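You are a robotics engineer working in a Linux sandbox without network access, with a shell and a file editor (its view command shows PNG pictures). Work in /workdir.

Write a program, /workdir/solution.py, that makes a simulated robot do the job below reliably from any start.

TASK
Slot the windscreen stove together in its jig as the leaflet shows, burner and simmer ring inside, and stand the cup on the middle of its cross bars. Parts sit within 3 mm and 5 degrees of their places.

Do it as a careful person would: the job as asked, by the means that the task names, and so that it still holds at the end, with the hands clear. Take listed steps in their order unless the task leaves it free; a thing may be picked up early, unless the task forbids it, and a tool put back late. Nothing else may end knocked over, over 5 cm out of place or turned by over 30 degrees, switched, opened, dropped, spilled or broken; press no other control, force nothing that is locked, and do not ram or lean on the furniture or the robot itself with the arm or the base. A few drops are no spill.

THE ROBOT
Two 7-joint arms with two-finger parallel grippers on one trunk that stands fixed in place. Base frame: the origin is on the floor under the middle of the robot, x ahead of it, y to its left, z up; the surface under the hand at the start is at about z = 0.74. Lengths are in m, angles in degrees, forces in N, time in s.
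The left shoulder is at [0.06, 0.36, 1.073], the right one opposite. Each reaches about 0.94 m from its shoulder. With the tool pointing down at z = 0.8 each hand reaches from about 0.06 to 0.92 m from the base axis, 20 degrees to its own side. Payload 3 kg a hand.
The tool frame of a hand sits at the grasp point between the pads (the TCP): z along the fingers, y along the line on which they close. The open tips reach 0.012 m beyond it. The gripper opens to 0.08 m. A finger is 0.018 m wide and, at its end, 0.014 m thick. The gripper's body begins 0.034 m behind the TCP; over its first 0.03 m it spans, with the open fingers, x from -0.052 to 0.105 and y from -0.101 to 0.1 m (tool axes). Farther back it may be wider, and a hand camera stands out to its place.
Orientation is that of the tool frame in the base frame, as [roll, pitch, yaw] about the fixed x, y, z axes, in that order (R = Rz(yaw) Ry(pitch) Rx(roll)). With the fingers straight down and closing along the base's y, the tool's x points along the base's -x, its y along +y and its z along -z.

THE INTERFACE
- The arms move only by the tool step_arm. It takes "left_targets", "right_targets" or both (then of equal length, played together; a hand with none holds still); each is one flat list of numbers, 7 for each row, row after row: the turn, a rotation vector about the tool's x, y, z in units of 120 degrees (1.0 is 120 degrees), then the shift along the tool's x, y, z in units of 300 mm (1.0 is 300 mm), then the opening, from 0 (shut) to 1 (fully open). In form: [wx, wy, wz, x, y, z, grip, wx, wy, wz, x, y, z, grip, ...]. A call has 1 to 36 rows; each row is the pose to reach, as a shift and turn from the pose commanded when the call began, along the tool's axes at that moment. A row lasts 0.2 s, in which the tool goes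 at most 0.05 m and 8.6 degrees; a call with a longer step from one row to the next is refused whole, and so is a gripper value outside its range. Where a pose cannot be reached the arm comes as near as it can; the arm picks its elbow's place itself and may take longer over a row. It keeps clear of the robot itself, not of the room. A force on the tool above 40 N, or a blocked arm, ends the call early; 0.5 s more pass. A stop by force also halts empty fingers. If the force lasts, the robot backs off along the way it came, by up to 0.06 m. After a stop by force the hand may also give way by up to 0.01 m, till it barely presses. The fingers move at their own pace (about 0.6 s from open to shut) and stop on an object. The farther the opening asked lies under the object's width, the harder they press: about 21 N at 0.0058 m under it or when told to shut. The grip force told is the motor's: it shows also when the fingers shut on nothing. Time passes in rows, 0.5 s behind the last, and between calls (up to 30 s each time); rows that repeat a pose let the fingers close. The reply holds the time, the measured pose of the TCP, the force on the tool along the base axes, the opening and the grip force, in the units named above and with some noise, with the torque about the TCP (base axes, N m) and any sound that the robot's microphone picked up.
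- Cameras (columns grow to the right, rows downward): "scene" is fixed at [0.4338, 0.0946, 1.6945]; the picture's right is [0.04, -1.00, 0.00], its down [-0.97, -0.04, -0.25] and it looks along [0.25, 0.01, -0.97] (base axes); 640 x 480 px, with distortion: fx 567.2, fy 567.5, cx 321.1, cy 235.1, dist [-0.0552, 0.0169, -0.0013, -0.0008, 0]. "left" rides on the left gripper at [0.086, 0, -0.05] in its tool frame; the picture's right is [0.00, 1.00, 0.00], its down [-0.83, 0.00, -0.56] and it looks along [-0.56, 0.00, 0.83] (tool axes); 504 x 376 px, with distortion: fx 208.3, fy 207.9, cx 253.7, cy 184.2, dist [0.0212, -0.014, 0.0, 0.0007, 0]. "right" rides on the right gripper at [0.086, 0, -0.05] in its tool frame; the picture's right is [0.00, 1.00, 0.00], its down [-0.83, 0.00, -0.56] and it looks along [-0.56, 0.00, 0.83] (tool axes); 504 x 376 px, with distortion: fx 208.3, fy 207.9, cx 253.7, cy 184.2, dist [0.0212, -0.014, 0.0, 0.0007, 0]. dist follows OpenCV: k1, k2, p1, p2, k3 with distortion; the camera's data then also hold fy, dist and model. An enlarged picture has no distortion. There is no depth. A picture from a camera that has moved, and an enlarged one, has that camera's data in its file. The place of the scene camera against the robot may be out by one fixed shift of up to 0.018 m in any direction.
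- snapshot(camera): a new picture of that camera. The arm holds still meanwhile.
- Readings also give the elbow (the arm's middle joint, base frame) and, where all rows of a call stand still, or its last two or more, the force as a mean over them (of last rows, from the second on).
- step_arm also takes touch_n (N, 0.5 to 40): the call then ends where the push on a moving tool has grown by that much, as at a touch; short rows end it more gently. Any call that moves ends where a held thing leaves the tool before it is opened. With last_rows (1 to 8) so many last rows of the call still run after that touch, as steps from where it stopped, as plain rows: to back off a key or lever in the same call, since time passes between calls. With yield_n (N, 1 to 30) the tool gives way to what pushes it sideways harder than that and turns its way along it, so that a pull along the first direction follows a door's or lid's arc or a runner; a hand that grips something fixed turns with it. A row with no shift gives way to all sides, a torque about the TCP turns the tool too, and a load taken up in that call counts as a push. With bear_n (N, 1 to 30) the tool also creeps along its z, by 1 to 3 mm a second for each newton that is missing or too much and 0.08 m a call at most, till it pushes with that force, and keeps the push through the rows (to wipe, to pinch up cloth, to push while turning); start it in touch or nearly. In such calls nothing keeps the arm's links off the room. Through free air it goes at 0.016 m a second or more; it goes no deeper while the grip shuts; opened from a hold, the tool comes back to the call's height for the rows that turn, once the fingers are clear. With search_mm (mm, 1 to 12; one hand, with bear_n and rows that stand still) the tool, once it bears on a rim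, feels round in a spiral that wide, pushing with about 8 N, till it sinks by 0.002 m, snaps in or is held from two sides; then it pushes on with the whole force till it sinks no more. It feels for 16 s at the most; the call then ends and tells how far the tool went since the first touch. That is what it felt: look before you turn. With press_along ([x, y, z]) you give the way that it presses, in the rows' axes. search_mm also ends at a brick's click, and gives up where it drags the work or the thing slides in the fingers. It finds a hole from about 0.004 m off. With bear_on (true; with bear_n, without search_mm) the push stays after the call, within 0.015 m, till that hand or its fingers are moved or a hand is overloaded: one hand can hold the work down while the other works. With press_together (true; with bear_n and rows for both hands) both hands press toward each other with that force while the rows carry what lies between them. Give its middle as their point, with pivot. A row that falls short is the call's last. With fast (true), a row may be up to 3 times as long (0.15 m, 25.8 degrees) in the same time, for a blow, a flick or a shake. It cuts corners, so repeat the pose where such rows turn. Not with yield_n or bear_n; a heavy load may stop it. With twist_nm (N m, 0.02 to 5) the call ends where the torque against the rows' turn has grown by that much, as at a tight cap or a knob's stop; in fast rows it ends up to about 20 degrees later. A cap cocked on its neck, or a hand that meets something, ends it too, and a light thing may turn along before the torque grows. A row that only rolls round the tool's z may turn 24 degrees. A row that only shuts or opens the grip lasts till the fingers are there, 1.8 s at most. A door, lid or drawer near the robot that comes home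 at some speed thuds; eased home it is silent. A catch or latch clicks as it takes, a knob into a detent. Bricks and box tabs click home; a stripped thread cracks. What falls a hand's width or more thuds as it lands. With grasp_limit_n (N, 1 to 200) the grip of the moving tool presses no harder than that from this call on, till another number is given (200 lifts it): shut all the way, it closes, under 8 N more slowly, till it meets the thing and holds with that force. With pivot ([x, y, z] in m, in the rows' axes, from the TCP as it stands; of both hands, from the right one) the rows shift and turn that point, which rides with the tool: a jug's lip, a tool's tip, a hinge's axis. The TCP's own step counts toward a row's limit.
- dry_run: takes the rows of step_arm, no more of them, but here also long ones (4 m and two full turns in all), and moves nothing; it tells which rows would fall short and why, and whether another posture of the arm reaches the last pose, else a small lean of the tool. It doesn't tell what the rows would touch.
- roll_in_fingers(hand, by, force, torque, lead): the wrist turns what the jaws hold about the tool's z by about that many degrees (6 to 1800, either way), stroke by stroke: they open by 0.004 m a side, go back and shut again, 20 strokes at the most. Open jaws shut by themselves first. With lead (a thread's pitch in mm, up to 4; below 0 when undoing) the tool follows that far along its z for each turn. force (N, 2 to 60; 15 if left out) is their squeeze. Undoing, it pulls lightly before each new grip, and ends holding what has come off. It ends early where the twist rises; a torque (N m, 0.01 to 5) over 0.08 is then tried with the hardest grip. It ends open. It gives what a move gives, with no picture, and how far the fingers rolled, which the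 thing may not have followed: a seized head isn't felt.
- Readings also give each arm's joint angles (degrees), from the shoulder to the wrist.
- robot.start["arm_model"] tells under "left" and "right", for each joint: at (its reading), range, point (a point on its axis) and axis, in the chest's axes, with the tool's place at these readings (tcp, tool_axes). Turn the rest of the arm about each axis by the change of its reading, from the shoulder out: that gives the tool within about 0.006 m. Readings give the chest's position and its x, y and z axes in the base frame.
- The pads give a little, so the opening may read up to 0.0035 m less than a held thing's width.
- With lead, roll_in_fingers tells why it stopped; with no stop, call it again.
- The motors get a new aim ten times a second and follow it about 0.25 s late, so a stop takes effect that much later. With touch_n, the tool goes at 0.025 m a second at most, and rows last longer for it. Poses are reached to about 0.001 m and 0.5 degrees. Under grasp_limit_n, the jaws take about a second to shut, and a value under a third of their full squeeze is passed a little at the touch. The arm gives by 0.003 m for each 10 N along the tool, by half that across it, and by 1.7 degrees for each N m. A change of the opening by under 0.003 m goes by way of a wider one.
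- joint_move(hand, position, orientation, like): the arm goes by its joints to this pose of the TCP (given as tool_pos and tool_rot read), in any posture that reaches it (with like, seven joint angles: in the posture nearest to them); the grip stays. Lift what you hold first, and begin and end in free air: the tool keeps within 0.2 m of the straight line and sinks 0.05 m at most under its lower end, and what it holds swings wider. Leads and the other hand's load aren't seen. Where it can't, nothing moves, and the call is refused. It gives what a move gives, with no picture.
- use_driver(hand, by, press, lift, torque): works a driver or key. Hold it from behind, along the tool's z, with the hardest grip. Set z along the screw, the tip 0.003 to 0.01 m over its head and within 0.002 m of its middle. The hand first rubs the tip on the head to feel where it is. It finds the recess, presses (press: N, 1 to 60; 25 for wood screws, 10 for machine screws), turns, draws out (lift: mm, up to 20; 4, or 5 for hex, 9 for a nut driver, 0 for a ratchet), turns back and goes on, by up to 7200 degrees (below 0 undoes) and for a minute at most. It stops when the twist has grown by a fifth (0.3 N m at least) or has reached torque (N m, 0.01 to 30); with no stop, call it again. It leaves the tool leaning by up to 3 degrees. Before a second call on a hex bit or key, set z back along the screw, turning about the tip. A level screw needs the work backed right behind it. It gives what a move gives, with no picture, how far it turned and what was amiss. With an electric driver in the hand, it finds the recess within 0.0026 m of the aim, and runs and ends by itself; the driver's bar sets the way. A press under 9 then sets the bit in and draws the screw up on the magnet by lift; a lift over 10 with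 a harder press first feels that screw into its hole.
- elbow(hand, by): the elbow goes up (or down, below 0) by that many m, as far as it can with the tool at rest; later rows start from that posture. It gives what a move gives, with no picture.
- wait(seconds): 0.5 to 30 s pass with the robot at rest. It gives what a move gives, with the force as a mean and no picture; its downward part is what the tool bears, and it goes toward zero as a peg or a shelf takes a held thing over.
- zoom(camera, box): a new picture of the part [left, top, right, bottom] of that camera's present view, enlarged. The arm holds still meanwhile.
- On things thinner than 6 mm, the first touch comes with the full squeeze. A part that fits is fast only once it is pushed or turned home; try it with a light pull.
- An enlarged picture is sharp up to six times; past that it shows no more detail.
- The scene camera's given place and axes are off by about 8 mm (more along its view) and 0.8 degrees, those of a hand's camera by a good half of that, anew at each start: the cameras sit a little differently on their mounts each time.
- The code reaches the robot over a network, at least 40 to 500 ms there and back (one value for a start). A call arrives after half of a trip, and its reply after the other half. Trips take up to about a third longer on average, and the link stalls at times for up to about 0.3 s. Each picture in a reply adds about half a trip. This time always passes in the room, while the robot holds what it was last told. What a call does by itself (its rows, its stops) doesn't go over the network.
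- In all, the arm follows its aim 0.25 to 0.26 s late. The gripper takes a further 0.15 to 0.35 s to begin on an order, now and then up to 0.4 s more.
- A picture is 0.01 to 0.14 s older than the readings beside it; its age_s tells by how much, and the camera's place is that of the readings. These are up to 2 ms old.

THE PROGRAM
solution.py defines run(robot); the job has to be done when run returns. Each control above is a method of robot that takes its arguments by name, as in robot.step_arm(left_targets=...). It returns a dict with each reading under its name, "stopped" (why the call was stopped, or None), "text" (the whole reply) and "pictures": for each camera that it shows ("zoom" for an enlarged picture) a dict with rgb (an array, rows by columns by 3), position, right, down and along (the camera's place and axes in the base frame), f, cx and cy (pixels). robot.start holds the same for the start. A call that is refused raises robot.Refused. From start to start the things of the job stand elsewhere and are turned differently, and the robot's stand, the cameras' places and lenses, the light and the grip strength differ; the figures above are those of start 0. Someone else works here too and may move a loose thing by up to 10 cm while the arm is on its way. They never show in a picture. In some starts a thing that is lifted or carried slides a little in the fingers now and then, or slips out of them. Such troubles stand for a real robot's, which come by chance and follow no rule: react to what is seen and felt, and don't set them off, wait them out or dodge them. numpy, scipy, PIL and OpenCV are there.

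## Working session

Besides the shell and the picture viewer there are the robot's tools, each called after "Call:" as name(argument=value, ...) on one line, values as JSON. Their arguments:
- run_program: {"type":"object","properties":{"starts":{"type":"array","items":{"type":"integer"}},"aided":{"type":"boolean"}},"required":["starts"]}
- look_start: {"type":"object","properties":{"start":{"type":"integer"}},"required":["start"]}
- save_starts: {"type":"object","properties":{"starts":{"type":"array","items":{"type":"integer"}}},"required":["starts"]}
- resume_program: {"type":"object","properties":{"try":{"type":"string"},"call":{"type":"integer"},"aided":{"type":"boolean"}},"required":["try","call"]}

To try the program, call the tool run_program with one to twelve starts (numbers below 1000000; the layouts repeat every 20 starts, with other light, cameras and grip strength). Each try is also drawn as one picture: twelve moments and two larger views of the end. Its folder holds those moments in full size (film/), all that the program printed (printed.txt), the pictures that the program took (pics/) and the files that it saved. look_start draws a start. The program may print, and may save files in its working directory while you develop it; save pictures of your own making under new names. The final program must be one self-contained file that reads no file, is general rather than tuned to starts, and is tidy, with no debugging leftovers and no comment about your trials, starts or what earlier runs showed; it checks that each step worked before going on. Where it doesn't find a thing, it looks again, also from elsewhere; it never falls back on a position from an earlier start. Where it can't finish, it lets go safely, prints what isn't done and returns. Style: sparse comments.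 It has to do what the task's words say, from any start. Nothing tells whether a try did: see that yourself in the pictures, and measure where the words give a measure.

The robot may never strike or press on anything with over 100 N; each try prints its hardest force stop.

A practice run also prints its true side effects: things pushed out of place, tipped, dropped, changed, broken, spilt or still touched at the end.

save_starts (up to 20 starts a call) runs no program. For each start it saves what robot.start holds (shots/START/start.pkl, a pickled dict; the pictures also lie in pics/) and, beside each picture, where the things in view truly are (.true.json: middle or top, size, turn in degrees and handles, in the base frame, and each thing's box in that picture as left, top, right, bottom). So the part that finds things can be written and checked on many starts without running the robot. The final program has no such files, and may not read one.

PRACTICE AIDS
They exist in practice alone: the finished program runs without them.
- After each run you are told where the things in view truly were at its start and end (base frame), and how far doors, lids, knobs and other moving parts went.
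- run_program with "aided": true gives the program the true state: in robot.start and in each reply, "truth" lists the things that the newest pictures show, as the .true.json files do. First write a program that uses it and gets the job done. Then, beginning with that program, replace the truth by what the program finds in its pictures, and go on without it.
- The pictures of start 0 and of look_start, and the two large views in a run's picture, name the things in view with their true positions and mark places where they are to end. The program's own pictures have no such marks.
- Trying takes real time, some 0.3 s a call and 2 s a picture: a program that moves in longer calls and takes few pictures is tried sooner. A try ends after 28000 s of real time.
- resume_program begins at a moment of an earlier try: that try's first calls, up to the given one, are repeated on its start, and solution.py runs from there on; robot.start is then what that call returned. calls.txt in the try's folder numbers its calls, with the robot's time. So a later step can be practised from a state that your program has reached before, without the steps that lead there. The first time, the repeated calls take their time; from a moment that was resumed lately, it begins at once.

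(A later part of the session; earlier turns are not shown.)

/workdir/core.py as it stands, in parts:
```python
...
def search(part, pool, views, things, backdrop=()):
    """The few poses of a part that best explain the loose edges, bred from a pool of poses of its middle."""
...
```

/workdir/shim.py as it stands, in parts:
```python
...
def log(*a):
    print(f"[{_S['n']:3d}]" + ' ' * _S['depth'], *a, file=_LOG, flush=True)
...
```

```bash
cd /workdir; for d in runs/039_*; do echo $d; grep -h "FORCED\|FAKED\|TROUBLE\|END\|entry [sbr].*[wb]a\|follow_board\|lower ->\|follow_slide ->\|calibrate" $d/log.txt | sed -n '/FORCED/,$p' | cut -c1-110; done
```

```text
runs/039_start40
[145]  FORCED SLIDE 4 4
[169]  entry second end wall [-0.0 -0.0 0.0 0.0 0.0 -0.0]
[170]  lower -> gap 0.11 off [-0.0 -0.2 0.1 -0.2 0.1 -0.3]
[194]  entry brass cross bar [-0.0 -0.0 0.0 0.0 0.0 -0.0]
[195]  lower -> gap 0.27 off [0.5 0.5 0.3 -0.3 -0.1 0.1]
[211]  FAKED PUSH [1.7 4.1 0.0 0.0 -0.0 -1.0] from [695.0 90.2 751.6 -0.0 0.0 0.1]
[217]  fit62 follow_board 0.83 m246 0.76/916 0.90/526 d [-1.6 -4.2 -0.6 0.0 0.1 1.0] mid [-1.6 -4.2 -0.6 0.0 0
[226]  calibrate -> (True, '[695.0 90.1 751.9 0.0 -0.0 -0.1]')
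[226]  follow_board -> [695.0 90.1 751.9 0.0 -0.0 -0.1]
[235]  entry red cross bar [0.3 -0.6 0.0 0.0 0.0 0.7]
[236]  lower -> gap 0.30 off [1.4 1.0 0.3 0.1 -0.1 -0.1]
[263]  fit75 follow_board 0.82 m289 0.93/715 0.74/1050 d [0.4 0.1 -1.0 -0.0 -0.0 0.1] mid [0.4 0.1 -1.0 -0.0 -
[263]  follow_board -> [695.0 90.1 751.9 0.0 -0.0 -0.1]
[267]  lower -> gap 0.50 off [1.1 -0.0 0.5 0.1 -0.1 0.0]
[283] END real 733 sim 464.6 setbacks 0 []
runs/039_start42
[174]  FORCED SLIDE 4 4
[201]  entry second end wall [0.0 0.0 0.0 0.0 0.0 0.0]
[202]  lower -> gap 31.48 off [1.1 0.2 31.5 0.2 0.2 0.0]
[205]  follow_slide -> [2.4 -45.8 35.3 -0.0 -0.0 -0.2]
[207]  follow_slide -> [3.0 46.2 35.2 0.1 0.1 -0.1]
[210]  entry second end wall [0.2 -2.7 0.0 0.0 0.0 -0.4]
[211]  lower -> gap -0.25 off [0.5 -1.3 -0.3 -0.2 0.1 -0.3]
[237]  entry brass cross bar [0.0 -0.0 0.0 0.0 0.0 0.0]
[238]  lower -> gap -0.31 off [-1.3 0.8 -0.3 0.0 0.0 0.0]
[271]   lower -> gap 0.45 off [0.3 0.5 0.4 -0.1 0.1 0.2]
[285]  FAKED PUSH [3.4 3.4 0.0 -0.0 0.0 2.4] from [695.1 40.1 752.7 0.0 0.0 0.1]
[291]  fit96 follow_board 0.78 m225 0.75/998 0.84/582 d [-3.6 -3.9 -0.7 0.0 0.0 -2.4] mid [-3.6 -3.9 -0.7 0.0 
[300]  calibrate -> (True, '[695.1 40.0 752.6 0.0 0.0 0.0]')
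[300]  follow_board -> [695.1 40.0 752.6 0.0 0.0 0.0]
[308]  entry red cross bar [-0.7 -0.5 0.0 0.0 0.0 0.6]
[309]  lower -> gap -0.18 off [0.1 0.7 -0.2 0.1 -0.1 0.2]
[334]  fit109 follow_board 0.81 m268 0.91/619 0.74/1046 d [-0.3 0.1 -1.0 -0.0 0.0 0.1] mid [-0.3 0.1 -1.0 -0.0
[334]  follow_board -> [695.1 40.0 752.6 0.0 0.0 0.0]
[339]  lower -> gap 0.85 off [1.0 1.0 0.8 0.2 -0.3 0.0]
[355] END real 904 sim 614.8 setbacks 1 []
runs/039_start43
[140]  FORCED SLIDE -4 -4
[165]  entry second end wall [-0.0 0.0 0.0 0.0 0.0 -0.0]
[166]  lower -> gap 31.24 off [-0.1 -0.6 31.2 -0.1 0.1 -0.1]
[169]  follow_slide -> [-3.5 -45.7 34.8 -0.1 0.0 -0.1]
[171]  follow_slide -> [-3.7 46.6 35.0 -0.1 0.1 0.0]
[176]  entry second end wall [0.5 3.6 0.0 0.0 0.0 0.1]
[177]  lower -> gap -0.34 off [0.2 0.1 -0.3 0.0 0.2 -0.1]
[198]  entry brass cross bar [-0.0 -0.0 0.0 0.0 0.0 -0.0]
[199]  lower -> gap -0.45 off [0.0 -0.4 -0.4 -0.1 0.2 0.3]
[215]  FAKED PUSH [-0.8 -4.9 -0.0 -0.0 0.0 -1.2] from [695.1 -59.7 753.1 -0.0 0.0 0.1]
[221]  fit71 follow_board 0.84 m287 0.81/1030 0.88/597 d [0.4 5.0 -1.0 0.0 0.1 1.2] mid [0.4 5.0 -1.0 0.0 0.1 
[230]  calibrate -> (True, '[694.9 -59.4 753.2 -0.0 -0.0 -0.0]')
[230]  follow_board -> [694.9 -59.4 753.2 -0.0 -0.0 -0.0]
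[237]  entry red cross bar [0.1 0.1 0.0 0.0 0.0 0.2]
[238]  lower -> gap 0.60 off [0.4 0.8 0.6 -0.1 -0.3 -0.2]
[265]  fit84 follow_board 0.80 m269 0.72/1031 0.90/751 d [0.4 -0.3 -0.6 -0.1 0.0 -0.0] mid [0.4 -0.3 -0.6 -0.1
[265]  follow_board -> [694.9 -59.4 753.2 -0.0 -0.0 -0.0]
[270]  lower -> gap 0.95 off [1.0 0.2 1.0 0.1 0.0 -0.1]
[284] END real 728 sim 459.7 setbacks 0 []
runs/039_start45
[138]  FORCED SLIDE -4 -4
[162]  entry second end wall [0.0 0.0 0.0 0.0 0.0 -0.0]
[163]  lower -> gap -0.21 off [-0.0 -0.1 -0.2 0.0 0.1 -0.1]
[186]  entry brass cross bar [0.0 0.0 0.0 0.0 0.0 -0.0]
[187]  lower -> gap -0.09 off [0.2 0.2 -0.1 -0.2 0.2 -0.1]
[203]  FAKED PUSH [-10.6 0.1 0.0 0.0 0.0 1.2] from [744.9 40.2 752.5 -0.0 0.0 0.1]
[209]  fit56 follow_board 0.80 m231 0.73/1002 0.93/504 d [10.6 -0.7 -0.8 -0.0 0.0 -1.1] mid [10.6 -0.7 -0.8 -0
[218]  calibrate -> (True, '[744.8 40.3 751.6 -0.0 -0.0 0.1]')
[218]  follow_board -> [744.8 40.3 751.6 -0.0 -0.0 0.1]
[225]  entry red cross bar [-0.1 0.2 0.0 0.0 0.0 -0.2]
[226]  lower -> gap 0.10 off [0.4 0.3 0.1 -0.0 -0.1 0.0]
[248]  fit69 follow_board 0.85 m328 0.76/1027 0.96/712 d [0.3 -0.4 -0.8 0.1 0.0 0.2] mid [0.3 -0.4 -0.8 0.1 0.
[248]  follow_board -> [744.8 40.3 751.6 -0.0 -0.0 0.1]
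[254]  lower -> gap 1.60 off [0.4 0.0 1.6 0.2 0.1 0.2]
[267] END real 721 sim 483.3 setbacks 0 []
runs/039_start46
[140]  FORCED SLIDE 0 -4
[167]  entry second end wall [0.0 0.0 0.0 0.0 0.0 0.0]
[168]  lower -> gap -0.03 off [0.6 0.3 -0.0 0.2 0.1 0.1]
[189]  entry brass cross bar [0.0 -0.0 0.0 0.0 0.0 0.0]
[190]  lower -> gap 0.56 off [-0.3 -0.8 0.6 -0.1 0.2 0.2]
[208]  FAKED PUSH [-8.8 -8.3 0.0 -0.0 -0.0 -1.3] from [645.1 -59.8 752.1 0.0 0.0 0.1]
[214]  fit58 follow_board 0.77 m223 0.76/1043 0.78/533 d [8.5 8.7 -0.3 -0.0 0.1 1.2] mid [8.5 8.7 -0.3 -0.0 0.
[223]  calibrate -> (True, '[644.9 -59.5 751.9 -0.0 -0.0 -0.1]')
[223]  follow_board -> [644.9 -59.5 751.9 -0.0 -0.0 -0.1]
[231]  entry red cross bar [-0.4 0.6 0.0 0.0 0.0 0.6]
[232]  lower -> gap 0.59 off [0.6 1.1 0.6 0.2 -0.1 -0.1]
[259]  fit71 follow_board 0.80 m275 0.72/1038 0.88/739 d [0.5 -0.5 -1.2 -0.0 0.0 0.2] mid [0.5 -0.5 -1.2 -0.0 
[259]  follow_board -> [644.9 -59.5 751.9 -0.0 -0.0 -0.1]
[265]  lower -> gap 0.72 off [-0.1 1.5 0.7 0.1 0.2 0.0]
[279] END real 768 sim 538.4 setbacks 0 []
runs/039_start48
[135]  FORCED SLIDE -4 4
[161]  entry second end wall [-0.0 0.0 0.0 0.0 0.0 -0.0]
[162]  lower -> gap 31.20 off [0.3 -0.6 31.2 -0.0 0.1 0.3]
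[165]  follow_slide -> [-3.2 -46.0 35.0 -0.1 -0.0 -0.4]
[167]  follow_slide -> [2.7 45.8 34.8 0.1 0.1 -0.1]
[170]  entry second end wall [-0.1 0.2 0.0 0.0 0.0 -3.7]
[171]  lower -> gap 0.23 off [-0.5 0.2 0.2 0.3 0.1 -0.2]
[196]  entry brass cross bar [0.0 -0.0 0.0 0.0 0.0 -0.0]
[197]  lower -> gap 0.05 off [-0.1 0.0 0.0 -0.1 0.1 -0.2]
[213]  FAKED PUSH [-11.8 -4.3 0.0 0.0 0.0 1.6] from [645.1 -60.1 752.4 -0.0 0.0 -0.0]
[219]  fit69 follow_board 0.79 m226 0.77/1063 0.82/466 d [11.7 3.6 -0.8 -0.0 0.1 -1.6] mid [11.7 3.6 -0.8 -0.0
[228]  calibrate -> (True, '[645.0 -60.1 752.4 0.0 -0.0 0.2]')
[228]  follow_board -> [645.0 -60.1 752.4 0.0 -0.0 0.2]
[238]  entry red cross bar [-0.0 -0.3 0.0 0.0 0.0 -0.3]
[239]  lower -> gap 0.60 off [0.3 -0.4 0.6 -0.0 -0.0 -0.0]
[263]  fit82 follow_board 0.80 m254 0.89/661 0.74/1032 d [-0.2 0.2 -0.6 -0.0 0.0 -0.1] mid [-0.2 0.2 -0.6 -0.0
[263]  follow_board -> [645.0 -60.1 752.4 0.0 -0.0 0.2]
[270]  lower -> gap 0.58 off [-0.5 0.3 0.6 0.2 -0.0 0.0]
[283] END real 734 sim 447.3 setbacks 0 []
runs/039_start49
[158]  FORCED SLIDE -4 0
[182]  entry second end wall [0.0 -0.0 0.0 0.0 0.0 -0.0]
[183]  lower -> gap -0.09 off [0.3 0.1 -0.1 0.1 0.1 -0.2]
[207]  entry brass cross bar [0.0 -0.0 0.0 0.0 0.0 -0.0]
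[208]  lower -> gap -0.21 off [0.1 0.7 -0.2 -0.0 0.2 -0.3]
[226]  FAKED PUSH [-9.0 6.7 -0.0 -0.0 0.0 -1.9] from [644.8 40.2 752.4 -0.0 0.0 0.0]
[232]  fit60 follow_board 0.83 m264 0.83/916 0.81/591 d [9.0 -6.9 -1.0 -0.0 0.0 1.9] mid [9.0 -6.9 -1.0 -0.0 0
[241]  calibrate -> (True, '[645.0 40.0 752.4 -0.0 -0.0 -0.0]')
[241]  follow_board -> [645.0 40.0 752.4 -0.0 -0.0 -0.0]
[250]  entry red cross bar [-1.1 -0.0 0.0 0.0 0.0 -0.4]
[251]  lower -> gap 0.71 off [0.2 0.9 0.7 0.1 -0.3 -0.0]
[279]  fit73 follow_board 0.80 m255 0.74/1034 0.84/652 d [0.3 -0.6 -0.9 -0.0 0.0 -0.0] mid [0.3 -0.6 -0.9 -0.0
[279]  follow_board -> [645.0 40.0 752.4 -0.0 -0.0 -0.0]
[283]  lower -> gap 0.97 off [1.1 -0.7 1.0 0.1 0.1 0.2]
[299] END real 698 sim 438.7 setbacks 0 []
runs/039_start53
[144]  FORCED SLIDE -4 -4
[170]  entry second end wall [-0.0 -0.0 0.0 0.0 0.0 0.0]
[171]  lower -> gap 31.50 off [-0.6 -1.0 31.5 -0.2 0.0 0.1]
[174]  follow_slide -> [-3.6 -46.4 35.0 -0.2 0.0 -0.2]
[176]  follow_slide -> [-3.6 45.7 35.0 -0.1 0.1 -0.1]
[179]  entry second end wall [-0.2 3.6 0.0 0.0 0.0 -0.0]
[180]  lower -> gap -0.32 off [0.4 -1.1 -0.3 -0.0 0.0 0.0]
[202]  entry brass cross bar [-0.0 -0.0 0.0 0.0 0.0 0.0]
[203]  lower -> gap -0.13 off [0.3 -0.5 -0.1 0.0 0.1 -0.1]
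[219]  FAKED PUSH [-7.7 8.9 0.0 -0.0 0.0 0.3] from [644.9 -9.7 752.4 0.0 0.0 0.0]
[225]  fit67 follow_board 0.77 m212 0.77/955 0.76/585 d [7.5 -9.6 -1.1 0.0 0.0 -0.3] mid [7.5 -9.6 -1.1 0.0 0.
[234]  calibrate -> (True, '[645.3 -9.7 752.4 0.0 -0.0 0.1]')
[234]  follow_board -> [645.3 -9.7 752.4 0.0 -0.0 0.1]
[244]  entry red cross bar [0.2 0.1 0.0 0.0 0.0 0.1]
[245]  lower -> gap -0.34 off [-0.4 0.3 -0.3 0.1 0.0 -0.0]
[267]  fit80 follow_board 0.83 m305 0.79/1024 0.89/736 d [-0.3 -0.4 -1.1 -0.0 0.1 -0.0] mid [-0.3 -0.4 -1.1 -0
[267]  follow_board -> [645.3 -9.7 752.4 0.0 -0.0 0.1]
[273]  lower -> gap 0.54 off [-0.8 0.4 0.5 0.3 -0.1 -0.3]
[287] END real 701 sim 434.4 setbacks 0 []
```

```bash
cd /workdir && python3 - <<'E'
import glob, re, collections, numpy as np
G = collections.defaultdict(list); Zs = []
for f in sorted(glob.glob('runs/03[3589]_start*/log.txt')):
    part = None
    for l in open(f):
        m = re.search(r'\] +(build_in|set_aside) (.*?) t ', l)
        if m and m[1] == 'build_in': part = m[2]
        m = re.search(r'\]  lower -> gap (\S+)', l)
        if m and abs(float(m[1])) < 2.7: G[part].append(float(m[1]))
        m = re.search(r"calibrate -> \(True, '\[\S+ \S+ (\S+)", l)
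        if m: Zs.append(float(m[1]))
for k, v in G.items(): print(f'{k:18s} n={len(v):3d} mean {np.mean(v):5.2f} sd {np.std(v):.2f} min {min(v):5.2f} max {max(v):5.2f}')
print('board z', np.mean(Zs), np.std(Zs), min(Zs), max(Zs))
E
```

```text
burner             n= 36 mean  0.26 sd 0.22 min -0.23 max  0.72
simmer ring        n= 36 mean -0.53 sd 0.21 min -1.06 max -0.10
first side wall    n= 42 mean -0.15 sd 0.24 min -0.68 max  0.39
second side wall   n= 46 mean  0.72 sd 0.71 min -0.22 max  2.56
first end wall     n= 33 mean  0.27 sd 0.57 min -0.93 max  1.64
second end wall    n= 32 mean -0.03 sd 0.37 min -0.77 max  0.90
brass cross bar    n= 33 mean  0.12 sd 0.53 min -0.59 max  1.97
red cross bar      n= 31 mean  0.30 sd 0.49 min -0.65 max  1.38
cup                n= 31 mean  0.86 sd 0.43 min  0.17 max  1.84
board z 752.2355555555557 0.4050544849800774 751.3 753.2
```

```bash
cd /workdir && sed -n '/def calibrate/,/def sightings/p' src/f_scene.py
```

```text
    def calibrate(self):
        """Finds the board's pose and the camera mounts of the empty hands from views all round the jig."""
        fits, spread, others = [], (9, 9, 4, 1, 1, 2.5), self.parts()
        empty = [arm for arm in self.arms if arm.load is None]
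        for arm in empty:
            for heading, elevation, distance in ((35, 40, 0.25), (-10, 58, 0.25), (-95, 44, 0.25), (-50, 32, 0.42)):
                centre = self.board[:3, 3]
                stand = viewpoint(centre, heading * arm.sign, elevation, distance)
                if np.isfinite(arm.strain(stand)):
                    arm.travel(stand)
                    fit = Fit([arm.look(centre, 0.085)], FLOOR + JIG, self.board, spread, others=others)
                    if fit.score > self.SEEN and not any(f.score > self.SEEN for f in fits):
                        self.board, spread = shift(*fit.T[:2, 3], BOARD_Z) @ turn(Z, bearing(fit.T[:3, 0])), (5, 5, 4, 1, 1, 1)
                    fits.append(fit)
        views = [fit.views[0] for fit in fits]
        board, mounts = self.board, {arm: arm.mount for arm in self.arms}
        scale = np.array([[20, 20, 3, 0.03, 0.03, 5]] + [[3, 3, 3, 0.4, 0.4, 0.4]] * 2) * MM_DEG

        def poses(x):
            B, *M = (twist(v) for v in x.reshape(3, 6) * scale)
            return board @ B, {arm: mounts[arm] @ m for arm, m in zip(self.arms, M)}

        def residuals(x):
            B, M = poses(x)
            return np.concatenate([x] + [W @ untwist(seen @ inv(view.tool @ M[view.arm]) @ B) for view, seen, W in found])

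        for last in (False, True):
            noise = np.diag((np.array([0.1, 0.1, 0.1, 0.05, 0.05, 0.05]) * MM_DEG) ** 2)
            found = [(fit.views[0], inv(fit.T) @ fit.views[0].T, np.linalg.inv(np.linalg.cholesky(fit.covariance + noise)))
                     for fit in fits if fit.score > self.SEEN]
            if any(sum(view.arm is arm for view, _, _ in found) < 3 for arm in empty):
                return False
            self.board, fitted = poses(least_squares(residuals, np.zeros(18), loss='cauchy', f_scale=3).x)
            for view in views:
                view.T = view.tool @ fitted[view.arm]
            if not last:
                fits = [Fit([view], FLOOR + JIG, self.board, (2, 2, 2, 0.6, 0.6, 0.6), others=others) for view in views]
        for arm in self.arms:
            arm.mount = fitted[arm]
        return True

    def follow_board(self):
        """Should the board have been pushed, finds it anew and moves what is known to be on it along."""
        def move_along():
            for part, T in riders.items():
                part.pose = self.board @ T

        riders = {p: inv(self.board) @ p.pose for p in self.kit
                  if p.pose is not None and np.all(np.abs(apply(inv(self.board), p.centre))[:2] < BOARD.hi[:2])}
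        views, others = [arm.look(self.board[:3, 3], 0.25) for arm in self.arms], self.parts() + self.backdrop + self.loads
        fit = Fit(views, [BOARD] + JIG + FLOOR, self.board, (14, 14, 1, 0.1, 0.1, 4), others=others)
        if fit.score > self.SEEN and np.any(np.greater(apart(fit.T, self.board), (2.5 * MM, 1.2))):
            self.board = fit.T
            move_along()
            self.calibrate()
            move_along()

    def sightings(self, part, view):
```

```bash
cd /workdir && ls && wc -l src/*.py && cat build.sh
```

```text
around.py
build.sh
core.py
dev.py
ed.py
exp1.py
exp2.py
fm.sh
geo.py
good_v1.py
good_v2.py
good_v3.py
good_v4.py
lf.sh
lg.sh
lib0.py
mock.py
mont.py
pics
refit.py
runs
setb.py
shim.py
shots
showcalls.py
solution.py
src
src_v2
src_v3
src_v4
src_v4a
src_v4b
start0
t1.py
t10.py
t11.py
t12.py
t13.py
t14.py
t15.py
t16.py
t17.py
t18.py
t19.py
t2.py
t20.py
t21.py
t22.py
t23.py
t24.py
t25.py
t3.py
t4.py
t5.py
t6.py
t7.py
t8.py
t9.py
tmp
tp.py
tq.py
tr.py
ts.py
ts2.py
ts3.py
vis.py
   99 src/a_geo.py
  250 src/b_models.py
  301 src/c_vision.py
  234 src/d_arms.py
  175 src/e_plan.py
  229 src/f_scene.py
  298 src/g_hands.py
  183 src/h_job.py
 1769 total
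#!/bin/bash
# build.sh [dev [DROPS [FROM [SEED [FAR [DRAGS]]]]]]
cd /workdir
cat src/[a-z]_*.py > core.py
if [ "$1" = dev ]; then (cat core.py; echo "DROPS, DROP_FROM, DROP_SEED, DROP_FAR, DRAGS, SLIDES = ${2:-0}, ${3:-[0,1,2,3,4,5,6,7,8]}, ${4:-0}, ${5:-0.8}, ${6:-[]}, ${7:-0}"; cat shim.py) > solution.py; else cp core.py solution.py; fi
```

```bash
cd /workdir && cat src/g_hands.py
```

```text
# ---------------------------------------------------------------- handling

class Hands(Bench):
    """The ways to take, carry, pass on and set down a part."""

    def first_in_reach(self, grasps, *poses, back=0.0):
        """The first grasp for which the arm says that it reaches the part at these poses, coming from that far back."""
        for grasp in itertools.islice(grasps, 14):
            tools = [pose @ T for pose, T in zip(poses, grasp.tools)]
            way = [W for T in tools for W in (lifted(T), T, lifted(T))]
            if grasp.arm.reaches(lifted(tools[0] @ shift(z=-back)), tools[0] @ shift(z=-back), *way[1:]):
                return grasp
        return None

    def approach(self, arm, target):
        """Travels to a pose; below the tops of the parts the hand goes by touch."""
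        lowest = apply(target, hand_skin(arm.opening))[:, 2].min()
        clear = lifted(target, target[2, 3] + BOARD_Z + 0.07 - lowest)
        arm.travel(clear)
        if clear is not target:
            arm.feel(target, 5 * MM)

    def confirm(self, arm, part):
        """Makes sure from close by that a part, unless hidden from there, is where it was found."""
        view = arm.look(part.centre, part.reach + 0.02)
        fit = Fit([view], part.solids, part.pose, (1, 1, 1, 1.5, 1, 0.5), others=self.screens(part))
        if fit.count > 30 and fit.score < 0.4:
            raise Trouble(f'the {part.name} is no longer where it was')

    def grip(self, arm, part, pose, span):
        """Shuts the fingers on a part that is at a pose."""
        held = squeezed(part, inv(arm.pose) @ pose, span)
        arm.set_opening(0)
        arm.load, arm.held, arm.span = part, held, span
        if not arm.holding:
            arm.load = None
            raise Trouble(f'the fingers missed the {part.name}')

    def pick(self, part, grasp):
        arm, target = grasp.arm, part.pose @ grasp.tools[0]
        arm.opening = min(grasp.span + grasp.room, FULL_WIDTH)
        part.misses += 1
        self.approach(arm, target @ shift(z=-APPROACH))
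        self.confirm(arm, part)
        if grasp.room == OPEN_NARROW:
            # In a tight place the fingers go only as far as they get.
            arm.feel(target, force=4, slack=12 * MM)
        elif grasp.span == part.width:
            arm.feel(target)
            arm.settle(target, np.zeros((1, 3)), 1.2 * MM)
        else:
            # The edges of a lying plate are caught with the fingertips on whatever it lies on.
            arm.feel(target @ shift(z=-6 * MM))
            arm.feel(target @ shift(z=5 * MM), 0.7 * MM, force=3, slack=8 * MM)
        self.grip(arm, part, part.pose, grasp.span)
        part.pose = None
        arm.feel(shift(z=0.016) @ arm.aim, force=15)
        part.misses = 0
        arm.check_load()

    def carry(self, arm, target):
        """Takes the load across, just high enough to clear everything should it slide to the fingertips."""
        load, hand = apply(arm.held, arm.load.points), hand_skin(arm.span)
        hangs = max(max(arm.load.depth - (load @ T[2, :3]).min(), -(hand @ T[2, :3]).min()) for T in (arm.aim, target))
        far = np.linalg.norm((target - arm.aim)[:2, 3]) > 0.04 or apart(target, arm.aim)[1] > 20
        arm.travel(target, max(target[2, 3], far * (BOARD_Z + 0.076 + hangs)), step=0.035)

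    def watch(self, arm, point):
        """Sets the other arm where its camera sees a place from the side."""
        watcher, sides = arm.other, collections.deque([(52, 0.43), (72, 0.46), (35, 0.5), (90, 0.48)])
        sides.rotate(-(self.setbacks // 2 % 2))
        stands = [viewpoint(point + Z * 0.07, heading * arm.sign, 32, distance) for heading, distance in sides]
        if not any(np.allclose(watcher.goal, stand, atol=2e-3) for stand in stands):
            within = (S for S in stands if np.isfinite(watcher.strain(S)) and watcher.reaches(S, alone=True))
            watcher.travel(next(within, watcher.home), alone=True)

    def both_views(self, part, T, around=0.01):
        """The part from both hands; while the floor plate lies open, the views are lined up on it."""
        views = [arm.look(apply(T, part.middle), part.reach + around) for arm in self.arms]
        if not any(p.placed and isinstance(p, Plate) for p in self.kit):
            others = self.parts(part) + [(part.solids, T)]
            for view in views:
                fit = Fit([view], FLOOR, self.board, (0.4, 0.4, 0.4, 0.1, 0.1, 0.1), view.T, others)
                if fit.score > 0.65 and fit.count > 80:
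                    view.T = self.board @ inv(fit.T) @ view.T
        return views

    def measure(self, arm):
        """Finds how the load sits in the fingers. Tells whether that is much as was thought."""
        part, before, others = arm.load, arm.held, self.screens()

        def fit(held, spread):
            sigma = (spread, 0.5, spread, 0.7 if arm.span == part.width else 3, 1.5 * spread, 0.5)
            return Fit(views, part.solids, arm.pose @ held, sigma, arm.pose, others)

        arm.check_load()
        views = self.both_views(part, arm.pose @ before)
        best = fit(before, 2)
        if best.score < part.sure:
            views, n = self.both_views(part, shift(z=-0.012) @ arm.pose @ before, 0.03), 40000
            moves = self.chance.normal(size=(n, 6)) * [8, 0.5, 8, 2, 35, 1] * MM_DEG * self.chance.choice([0.2, 1], (n, 1))
            pool = arm.pose @ twist(moves) @ before @ shift(*part.middle)
            pool[:, 2, 3] -= self.chance.uniform(0, part.depth, n)
            slid = [min((inv(arm.pose) @ T @ S for S in part.turns), key=lambda held: apart(held, before)[1])
                    for T in search(part, pool, views, others)]
            best = max((fit(squeezed(part, held, arm.span), 2.5) for held in [before] + slid), key=lambda f: f.merit)
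        if best.score < self.SEEN:
            raise Trouble(f'the {part.name} is not seen in the fingers')
        arm.held = inv(arm.pose) @ best.T
        return np.all(np.less(part.change(before, arm.held), (5 * MM, 6)))

    def hand_over(self, giver, goal):
        """Passes the load to the other hand in mid-air."""
        part, taker = giver.load, giver.other
        put = at_rest(goal, self.obstacles(), OPEN_TO_LEAVE, part)
        for _ in range(3):
            grasp = passing(giver, part, inv(giver.held), giver.span, put)
            taker.go_home()
            for _, pose in meetings(giver, inv(giver.held), grasp.tools[-1])[:10] if grasp else ():
                way = [pose @ grasp.tools[-1] @ shift(z=-back) for back in (0.17, 0.1, 0)]
                if giver.reaches(lifted(giver.aim), pose @ inv(giver.held), alone=True):
                    self.carry(giver, pose @ inv(giver.held))
                    if taker.reaches(*way, alone=True):
                        break
            else:
                raise Trouble(f'the {part.name} cannot be passed to the other hand')
            taker.opening = min(grasp.span + OPEN_TO_TAKE + 6 * MM, FULL_WIDTH)
            taker.move(*way[:2], alone=True)
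            if self.measure(giver):
                break
            taker.move(way[0], alone=True)
        else:
            raise Trouble(f'the {part.name} keeps sliding in the fingers')
        pose = giver.pose @ giver.held
        target = pose @ grasp.tools[-1]
        taker.move(target @ shift(z=-APPROACH), step=0.02, alone=True)
        taker.feel(target, force=5)
        taker.settle(target, np.array([X, -X]) * 0.02, 0.8 * MM)
        self.grip(taker, part, pose, grasp.span)
        giver.load = None
        giver.withdraw()
        return taker

    def suits(self, arm, goal):
        """The turn of the goal at which the arm can set its load down as it holds it, if there is one."""
        put = at_rest(goal, self.obstacles(), OPEN_TO_LEAVE, leeway=2 * MM)
        holds = [Hold(0, arm.span, [S @ inv(arm.held)]) for S in arm.load.turns]
        grasp = self.first_in_reach(plan(holds, [arm], put), goal)
        return grasp and goal @ grasp.tools[0] @ arm.held

    def entry(self, part):
        """The shift and turn from its place at which a part meets the tops of the parts that take it."""
        entry = np.zeros(6)
        if part.rests_on and part.sinks:
            due = np.array([apply(inv(part.goal) @ p.goal, Z * p.height) for p in part.rests_on])
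            off = np.array([apply(inv(self.board @ part.goal) @ p.pose, Z * p.height) for p in part.rests_on]) - due
            entry[:2] = off.mean(0)[:2]
            if isinstance(part, Plate):
                entry[5] = (off[1, 1] - off[0, 1]) / (due[1, 0] - due[0, 0])
        return entry

    def follow_slide(self, wall):
        """Finds from where the cameras are how far a wall has slid along the rails."""
        views, others = self.both_views(wall, wall.pose, 0.02), self.screens(wall) + self.loads
        starts = [self.board @ shift(x * MM) @ wall.goal for x in range(-12, 13, 6)]
        fit = max((Fit(views, wall.solids, T, (2, 2, 1, 2.5, 1, 2), T @ shift(*wall.middle), others) for T in starts),
                  key=lambda fit: fit.merit)
        if fit.score > self.CLEAR:
            wall.pose = fit.T

    def lower(self, arm, place, over, sinks):
        """Lowers the load by touch along the tool poses `over(height)`. Tells how far it stays above its place."""
        sinks /= MM
        heights = np.r_[np.arange(sinks + 3, max(sinks - 5, 4), -1.2), np.arange(sinks - 5, 4, -3.5), np.arange(3, -3, -0.8)]
        arm.play([over(height * MM) for height in heights], touch_n=6)
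        arm.check_load()
        return (arm.pose @ arm.held)[2, 3] - place[2, 3]

    def let_go(self, arm, room=OPEN_TO_LEAVE):
        part, arm.load = arm.load, None
        part.pose = arm.pose @ arm.held
        part.whereabouts = part.centre
        arm.set_opening(arm.span + room)
        arm.move(shift(z=0.04) @ arm.aim, step=0.012)
        arm.opening = FULL_WIDTH
        arm.move(lifted(arm.aim))

    def put(self, arm, goal, site, sinks=0.0):
        """Sets the load down at its goal while the other hand watches the site. Tells which arm did it."""
        part, place, doubt = arm.load, None, self.shaken
        walls = part.rests_on if isinstance(part, Plate) else []
        nudges = [np.zeros(6)] * 2 + [np.r_[way * 1.2 * MM, 0, 0, 0] for way in circle(4)]
        # The parts below are drawn into line once their slots have taken; a long slot also follows their lean.
        ramps = np.r_[sinks, [0.4 * sinks] * 5] if sinks > 0.03 else 3 * MM

        def over(height):
            aside = twist((nudges[0] + (self.entry(part) if walls else 0)) * np.clip(height / ramps, 0, 1))
            return shift(z=height) @ goal @ aside @ inv(goal) @ place @ inv(arm.held)

        for _ in range(12):
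            if place is None:
                place = self.suits(arm, goal)
                if place is None:
                    arm = self.hand_over(arm, goal)
                    continue
                self.carry(arm, over(sinks + max(part.depth + 6 * MM, 0.026)))
            self.watch(arm, site)
            # Taking up a fallen part may have pushed the board.
            board = self.board
            if doubt:
                doubt = False
                self.follow_board()
            if self.board is not board or not self.measure(arm):
                goal, place = self.board @ inv(board) @ goal, None
                continue
            arm.move(over(sinks + 5 * MM), step=0.01)
            arm.settle(over(sinks + 5 * MM), apply(arm.held, part.feet), 0.7 * MM)
            above = self.lower(arm, place, over, sinks)
            if abs(above) < 2.2 * MM:
                arm.settle(shift(z=above + 0.2 * MM) @ place @ inv(arm.held), apply(arm.held, part.feet), 0.9 * MM)
                self.let_go(arm)
                return arm
            arm.move(shift(z=over(sinks + 0.015)[2, 3] - arm.pose[2, 3]) @ arm.pose, step=8 * MM)
            for wall in walls:
                self.follow_slide(wall)
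            if len(nudges) == 1:
                break
            nudges.pop(0)
        raise Trouble(f'the {part.name} does not go in')

    def free_spots(self, *without):
        """Level places on the board, the farthest from the parts first."""
        others = np.concatenate([apply(p.pose, p.points[::8]) for p in self.kit if p.pose is not None and p not in without])
        spots = [self.board @ shift(x, y) for x in (-0.095, -0.06) for y in np.arange(-0.21, 0.22, 0.035) if abs(y) > 0.13]
        return sorted(spots, key=lambda T: -np.linalg.norm(others - T[:3, 3], axis=1).min())

    def lay_down(self, arm):
        """Sets the load down by touch on a free part of the board."""
        arm.rise()
        ways = []
        for spot in self.free_spots():
            T = tool(spot[:3, 3] + Z * 0.19, bearing(spot[:3, 3] - arm.shoulder))
            above = levelled(arm.load, T @ arm.held) @ inv(arm.held)
            ways.append((above, shift(z=BOARD_Z - 2 * MM - above[2, 3]) @ above))
        within = (way for way in ways if np.isfinite(arm.strain(way[1])) and arm.reaches(*way))
        above, below = next(within, min(ways, key=lambda way: arm.strain(way[1])))
        arm.travel(above, step=0.03)
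        arm.play(arm.path([below], 3 * MM), touch_n=4)
        self.let_go(arm, 0.03)

    def clearings(self, part):
        """Level poses to which a part can be drawn in a straight line, the best first."""
        things, found = self.obstacles(part), []
        lying = levelled(part, part.pose, 0 if isinstance(part, Plate) else 0.6)
        P = apply(part.pose, part.points[::2]) + Z * MM
        touching = min(gap(P, things), 0) - 0.8 * MM
        for way in circle(24):
            for distance in np.arange(0.004, 0.15, 0.004):
                if gap(P + way * distance, things) < touching:
                    break
                T = shift(*way * distance) @ lying
                on_board = np.all(np.abs(apply(inv(self.board) @ T, part.middle))[:2] < BOARD.hi[:2] - 0.012)
                T[2, 3] += self.board[2, 3] - BOARD_THICK * (not on_board) - apply(T, part.points)[:, 2].min()
                if distance > 0.015:
                    centre = apply(T, part.middle)
                    strain = min(arm.strain(tool(centre, bearing(centre - arm.shoulder))) for arm in self.arms)
                    room = gap(apply(T, part.points[::6]), things, [TABLE] + [BOARD] * int(on_board))
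                    # With no room at the end, a long way at least changes how it lies.
                    cost = distance / 0.05 + 7 * np.exp(-room / 0.022) if room > 3 * MM else 10 + abs(distance - 0.06) / 0.05
                    found.append((cost + min(strain, 4), T))
        return [T for _, T in sorted(found, key=lambda f: f[0])]

    def drag(self, part):
        """Draws a part that cannot be grasped as it lies to a clear place, under the shut fingers."""
        things = self.obstacles(part)
        for T in self.clearings(part)[:40:4]:
            way = apply(T, part.middle) - part.centre
            poses = [shift(*way * share) @ part.pose for share in np.linspace(0, 1, 2 + int(np.linalg.norm(way) / 0.03))]
            grasp = self.first_in_reach(plan(presses(part), self.arms, *(at_rest(P, things, 0) for P in poses)),
                                        poses[0], poses[-1])
            if grasp:
                break
        else:
            raise Trouble(f'there is no way to take the {part.name}')
        arm, start = grasp.arm, part.pose @ grasp.tools[0]
        arm.opening = 0
        self.approach(arm, shift(z=0.03) @ start)
        self.confirm(arm, part)
        arm.play(arm.path([shift(z=-0.016) @ start], 1.5 * MM), touch_n=2.5)
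        rows = arm.path([shift(*way[:2]) @ arm.aim], max(3 * MM, np.linalg.norm(way) / 34))
        # A harder press could draw the loose board along.
        arm.play(rows, bear_n=3, press_along=[float(x) for x in -arm.aim[2, :3]])
        arm.aim = arm.pose
        part.pose, part.whereabouts, part.misses, self.shaken = T, apply(T, part.middle), 0, True
        arm.move(lifted(arm.aim), step=0.03)
        arm.opening = FULL_WIDTH
```

```bash
cd /workdir && cat src/h_job.py
```

```text
# ---------------------------------------------------------------- the job

class Job(Hands):
    MOST_SETBACKS, SLIDE = 14, 20 * MM

    def locate(self, part):
        if not self.find(part):
            raise Trouble(f'the {part.name} was not found')

    def seated(self, part, within=3 * MM):
        goal = self.board @ part.goal
        off, lean = part.change(part.pose, goal)
        square = isinstance(part, Round) or abs(part.pose[:3, 0] @ goal[:3, 1]) < max(0.06, 6 * within)
        return off < within and abs(part.pose[2, 3] - goal[2, 3]) < 3 * MM and lean < 4.5 and square

    def covered(self, part):
        """Whether another part is built onto this one, or is slotted onto it somewhat out of place."""
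        return any(p.placed or isinstance(p, Plate) and p.pose is not None
                   and p.change(p.pose, self.board @ p.goal)[0] < self.SLIDE for p in self.kit if part in p.rests_on)

    def inspect(self, part):
        """Whether a part that was just let go sits in its place."""
        sigma = (1.5, 1.5, 1.5, 2.5, 2.5, 0 if isinstance(part, Round) else 1)
        views = self.both_views(part, part.pose)
        fit = Fit(views, part.solids, part.pose, sigma, part.pose @ shift(*part.middle), self.screens(part))
        if fit.score > self.SEEN:
            part.pose = fit.T
        return fit.score > self.SEEN and self.seated(part, 2.3 * MM)

    def target(self, part):
        """The part's place. A round part is centred on the one that takes it."""
        return self.board @ part.goal @ twist(self.entry(part) * isinstance(part, Round))

    def stations(self, part, goal, *without):
        things = self.obstacles(part, *without)
        return at_rest(part.pose, things, OPEN_TO_TAKE, part), at_rest(goal, things, OPEN_TO_LEAVE, part)

    def choose(self, part, goal):
        """The best grasp that takes a part to a goal, if need be by way of the other hand."""
        take, put = self.stations(part, goal)
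        grasp = self.first_in_reach(plan(top_holds(part), self.arms, take, put), part.pose, goal, back=APPROACH)
        if grasp:
            return grasp
        grasps, holds = [], top_holds(part) + side_holds(part)
        ways = [(holds + edge_holds(part), take, OPEN_TO_TAKE, 0)]
        if isinstance(part, Plate):
            ways.append((holds, at_rest(part.pose, self.obstacles(part), OPEN_NARROW, part, 2 * MM), OPEN_NARROW, 4))
        for arm, (holds, take, room, risk) in itertools.product(self.arms, ways):
            for grasp in itertools.islice(plan(holds, [arm], take), 6):
                onward = passing(arm, part, grasp.tools[0], grasp.span, put)
                if onward:
                    grasps.append(grasp._replace(cost=grasp.cost + risk + onward.cost / 2, room=room))
        return self.first_in_reach(iter(sorted(grasps, key=lambda g: g.cost)), part.pose, back=APPROACH)

    def in_the_way(self, part, goal):
        """A loose round part without which this one would be much easier to take, if there is one."""
        def cost(*without):
            grasp = next(plan(top_holds(part), self.arms, *self.stations(part, goal, *without)), None)
            return grasp.cost if grasp else np.inf

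        loose = [p for p in self.kit if isinstance(p, Round) and p is not part and p.pose is not None and not p.placed]
        near = [p for p in loose if min(np.linalg.norm(p.centre - P) for P in (part.centre, goal[:3, 3])) < 0.17]
        now = cost() if near else 0
        return next((p for p in near if now > 6 and cost(p) < now - 2), None)

    def set_aside(self, part):
        self.locate(part)
        for spot in self.free_spots(part)[:4]:
            grasp = self.choose(part, spot)
            if grasp:
                self.pick(part, grasp)
                self.put(grasp.arm, spot, spot[:3, 3])
                return
        self.drag(part)

    def fetch(self, part, goal):
        """Takes a part up, first making room for the fingers if there is none. Tells which arm has it."""
        other = self.in_the_way(part, goal)
        if other:
            self.set_aside(other)
            self.locate(part)
        for _ in range(4):
            normal = part.pose[:3, 1]
            if isinstance(part, Plate) and abs(normal[2]) < 0.08 and part.pose[2, 2] > 0.9:
                # A plate leans in its slot; held at that lean it would wedge there.
                part.pose = turned_about(part.pose[:3, 3], swing(normal, unit(normal * [1, 1, 0]))) @ part.pose
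            grasp = self.choose(part, goal) if part.misses < 3 else None
            if grasp:
                self.pick(part, grasp)
                return grasp.arm
            part.misses = 0
            self.drag(part)
            self.locate(part)
        raise Trouble(f'there is no way to take the {part.name}')

    def build_in(self, part):
        arm = next((arm for arm in self.arms if arm.load), None)
        if arm is None and self.shaken and part.sinks:
            for below in part.rests_on:
                self.find(below, 1)
        goal = self.target(part)
        if arm is None:
            self.locate(part)
            if self.seated(part, 2.6 * MM):
                part.placed = True
                return
            arm = self.fetch(part, goal)
        arm = self.put(arm, goal, self.board[:3, 3], part.sinks)
        self.watch(arm, self.board[:3, 3])
        if not self.inspect(part):
            raise Trouble(f'the {part.name} does not sit in its place')
        part.placed = True
        if isinstance(part, Plate) and part.rests_on:
            # Its slots have drawn the other plates into line.
            for p in self.kit:
                if isinstance(p, Plate) and p.placed and not self.seated(p, 2.3 * MM):
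                    p.pose = self.board @ p.goal

    def clear_hands(self, keep=None):
        """Empties the hands of all but the part to keep, and takes the empty ones away."""
        for arm in self.arms:
            if arm.load and arm.width < 0.4 * MM:
                part, arm.load, here = arm.load, None, arm.pose[:3, 3]
                back = (part.whereabouts - here) * [1, 1, 0]
                part.whereabouts = here + unit(back) * min(np.linalg.norm(back), 0.04)
        for arm in sorted(self.arms, key=lambda arm: arm.load is not None):
            if arm.load and not (arm.load is keep and arm.holding):
                self.lay_down(arm)
            if arm.load is None:
                arm.withdraw()

    def recover(self, part, tries):
        """Gets back to a known state after a setback with a part."""
        self.clear_hands(keep=part if tries % 2 else None)
        if any(arm.load for arm in self.arms):
            return
        self.follow_board()
        fallen = [p for p in self.kit if p.pose is None and p.whereabouts is not None]
        for p in fallen:
            self.shaken = True
            self.locate(p)
        if fallen or tries > 1:
            for p in reversed(self.kit):
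                loose = isinstance(p, Round) and p.pose is not None and p not in [part] + fallen
                if (p.placed or loose) and not self.covered(p) and self.find(p, 3):
                    # Slotted plates that have slid along the rails are drawn back by the next one.
                    drawn_back = isinstance(p, Plate) and p.rests_on and not all(q.placed for q in self.kit[:-1])
                    p.placed = p.placed and self.seated(p, self.SLIDE if drawn_back else 3 * MM)

    def work(self):
        self.find_board()
        if self.board[1, 3] < 0:
            first, second = self.kit[4:6]
            first.goal, second.goal = second.goal, first.goal
        for part in reversed(self.kit[1:]):
            if isinstance(part, Round):
                self.find(part, 8)
        failed, tries = None, collections.Counter()
        while not all(part.placed for part in self.kit):
            try:
                if failed:
                    self.recover(failed, tries[failed])
                part = failed = next(part for part in self.kit if not part.placed)
                self.build_in(part)
                failed = None
            except Trouble:
                self.setbacks += 1
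                tries[failed] += 1
                if self.setbacks > self.MOST_SETBACKS:
                    raise


def run(robot):
    job = Job(robot)
    try:
        job.work()
    except Trouble as trouble:
        print(f'Stopped because {trouble}. Not in place:', ', '.join(p.name for p in job.kit if not p.placed))
    finally:
        try:
            job.clear_hands()
        except Trouble as trouble:
            print(f'The hands may not be clear: {trouble}.')
```

```bash
cd /workdir && ./build.sh && cp solution.py good_v5.py && rm -rf src_v5 && cp -r src src_v5 && python3 -m pyflakes solution.py; wc -l solution.py; grep -n "truth\|open(\|log" solution.py | head; OMP_NUM_THREADS=1 timeout 500 python3 mock.py 3 2>&1 | tail -5
```

```text
1769 solution.py
1190:                ratio = np.log(area / expected)
['3'] calls 144 pics 75 sim 310 real 30 off [0.4, 0.5, 0.2, 0.2, 0.1, 0.4, 0.5, 0.4, 0.3]
python3.13: No module named pyflakes
```

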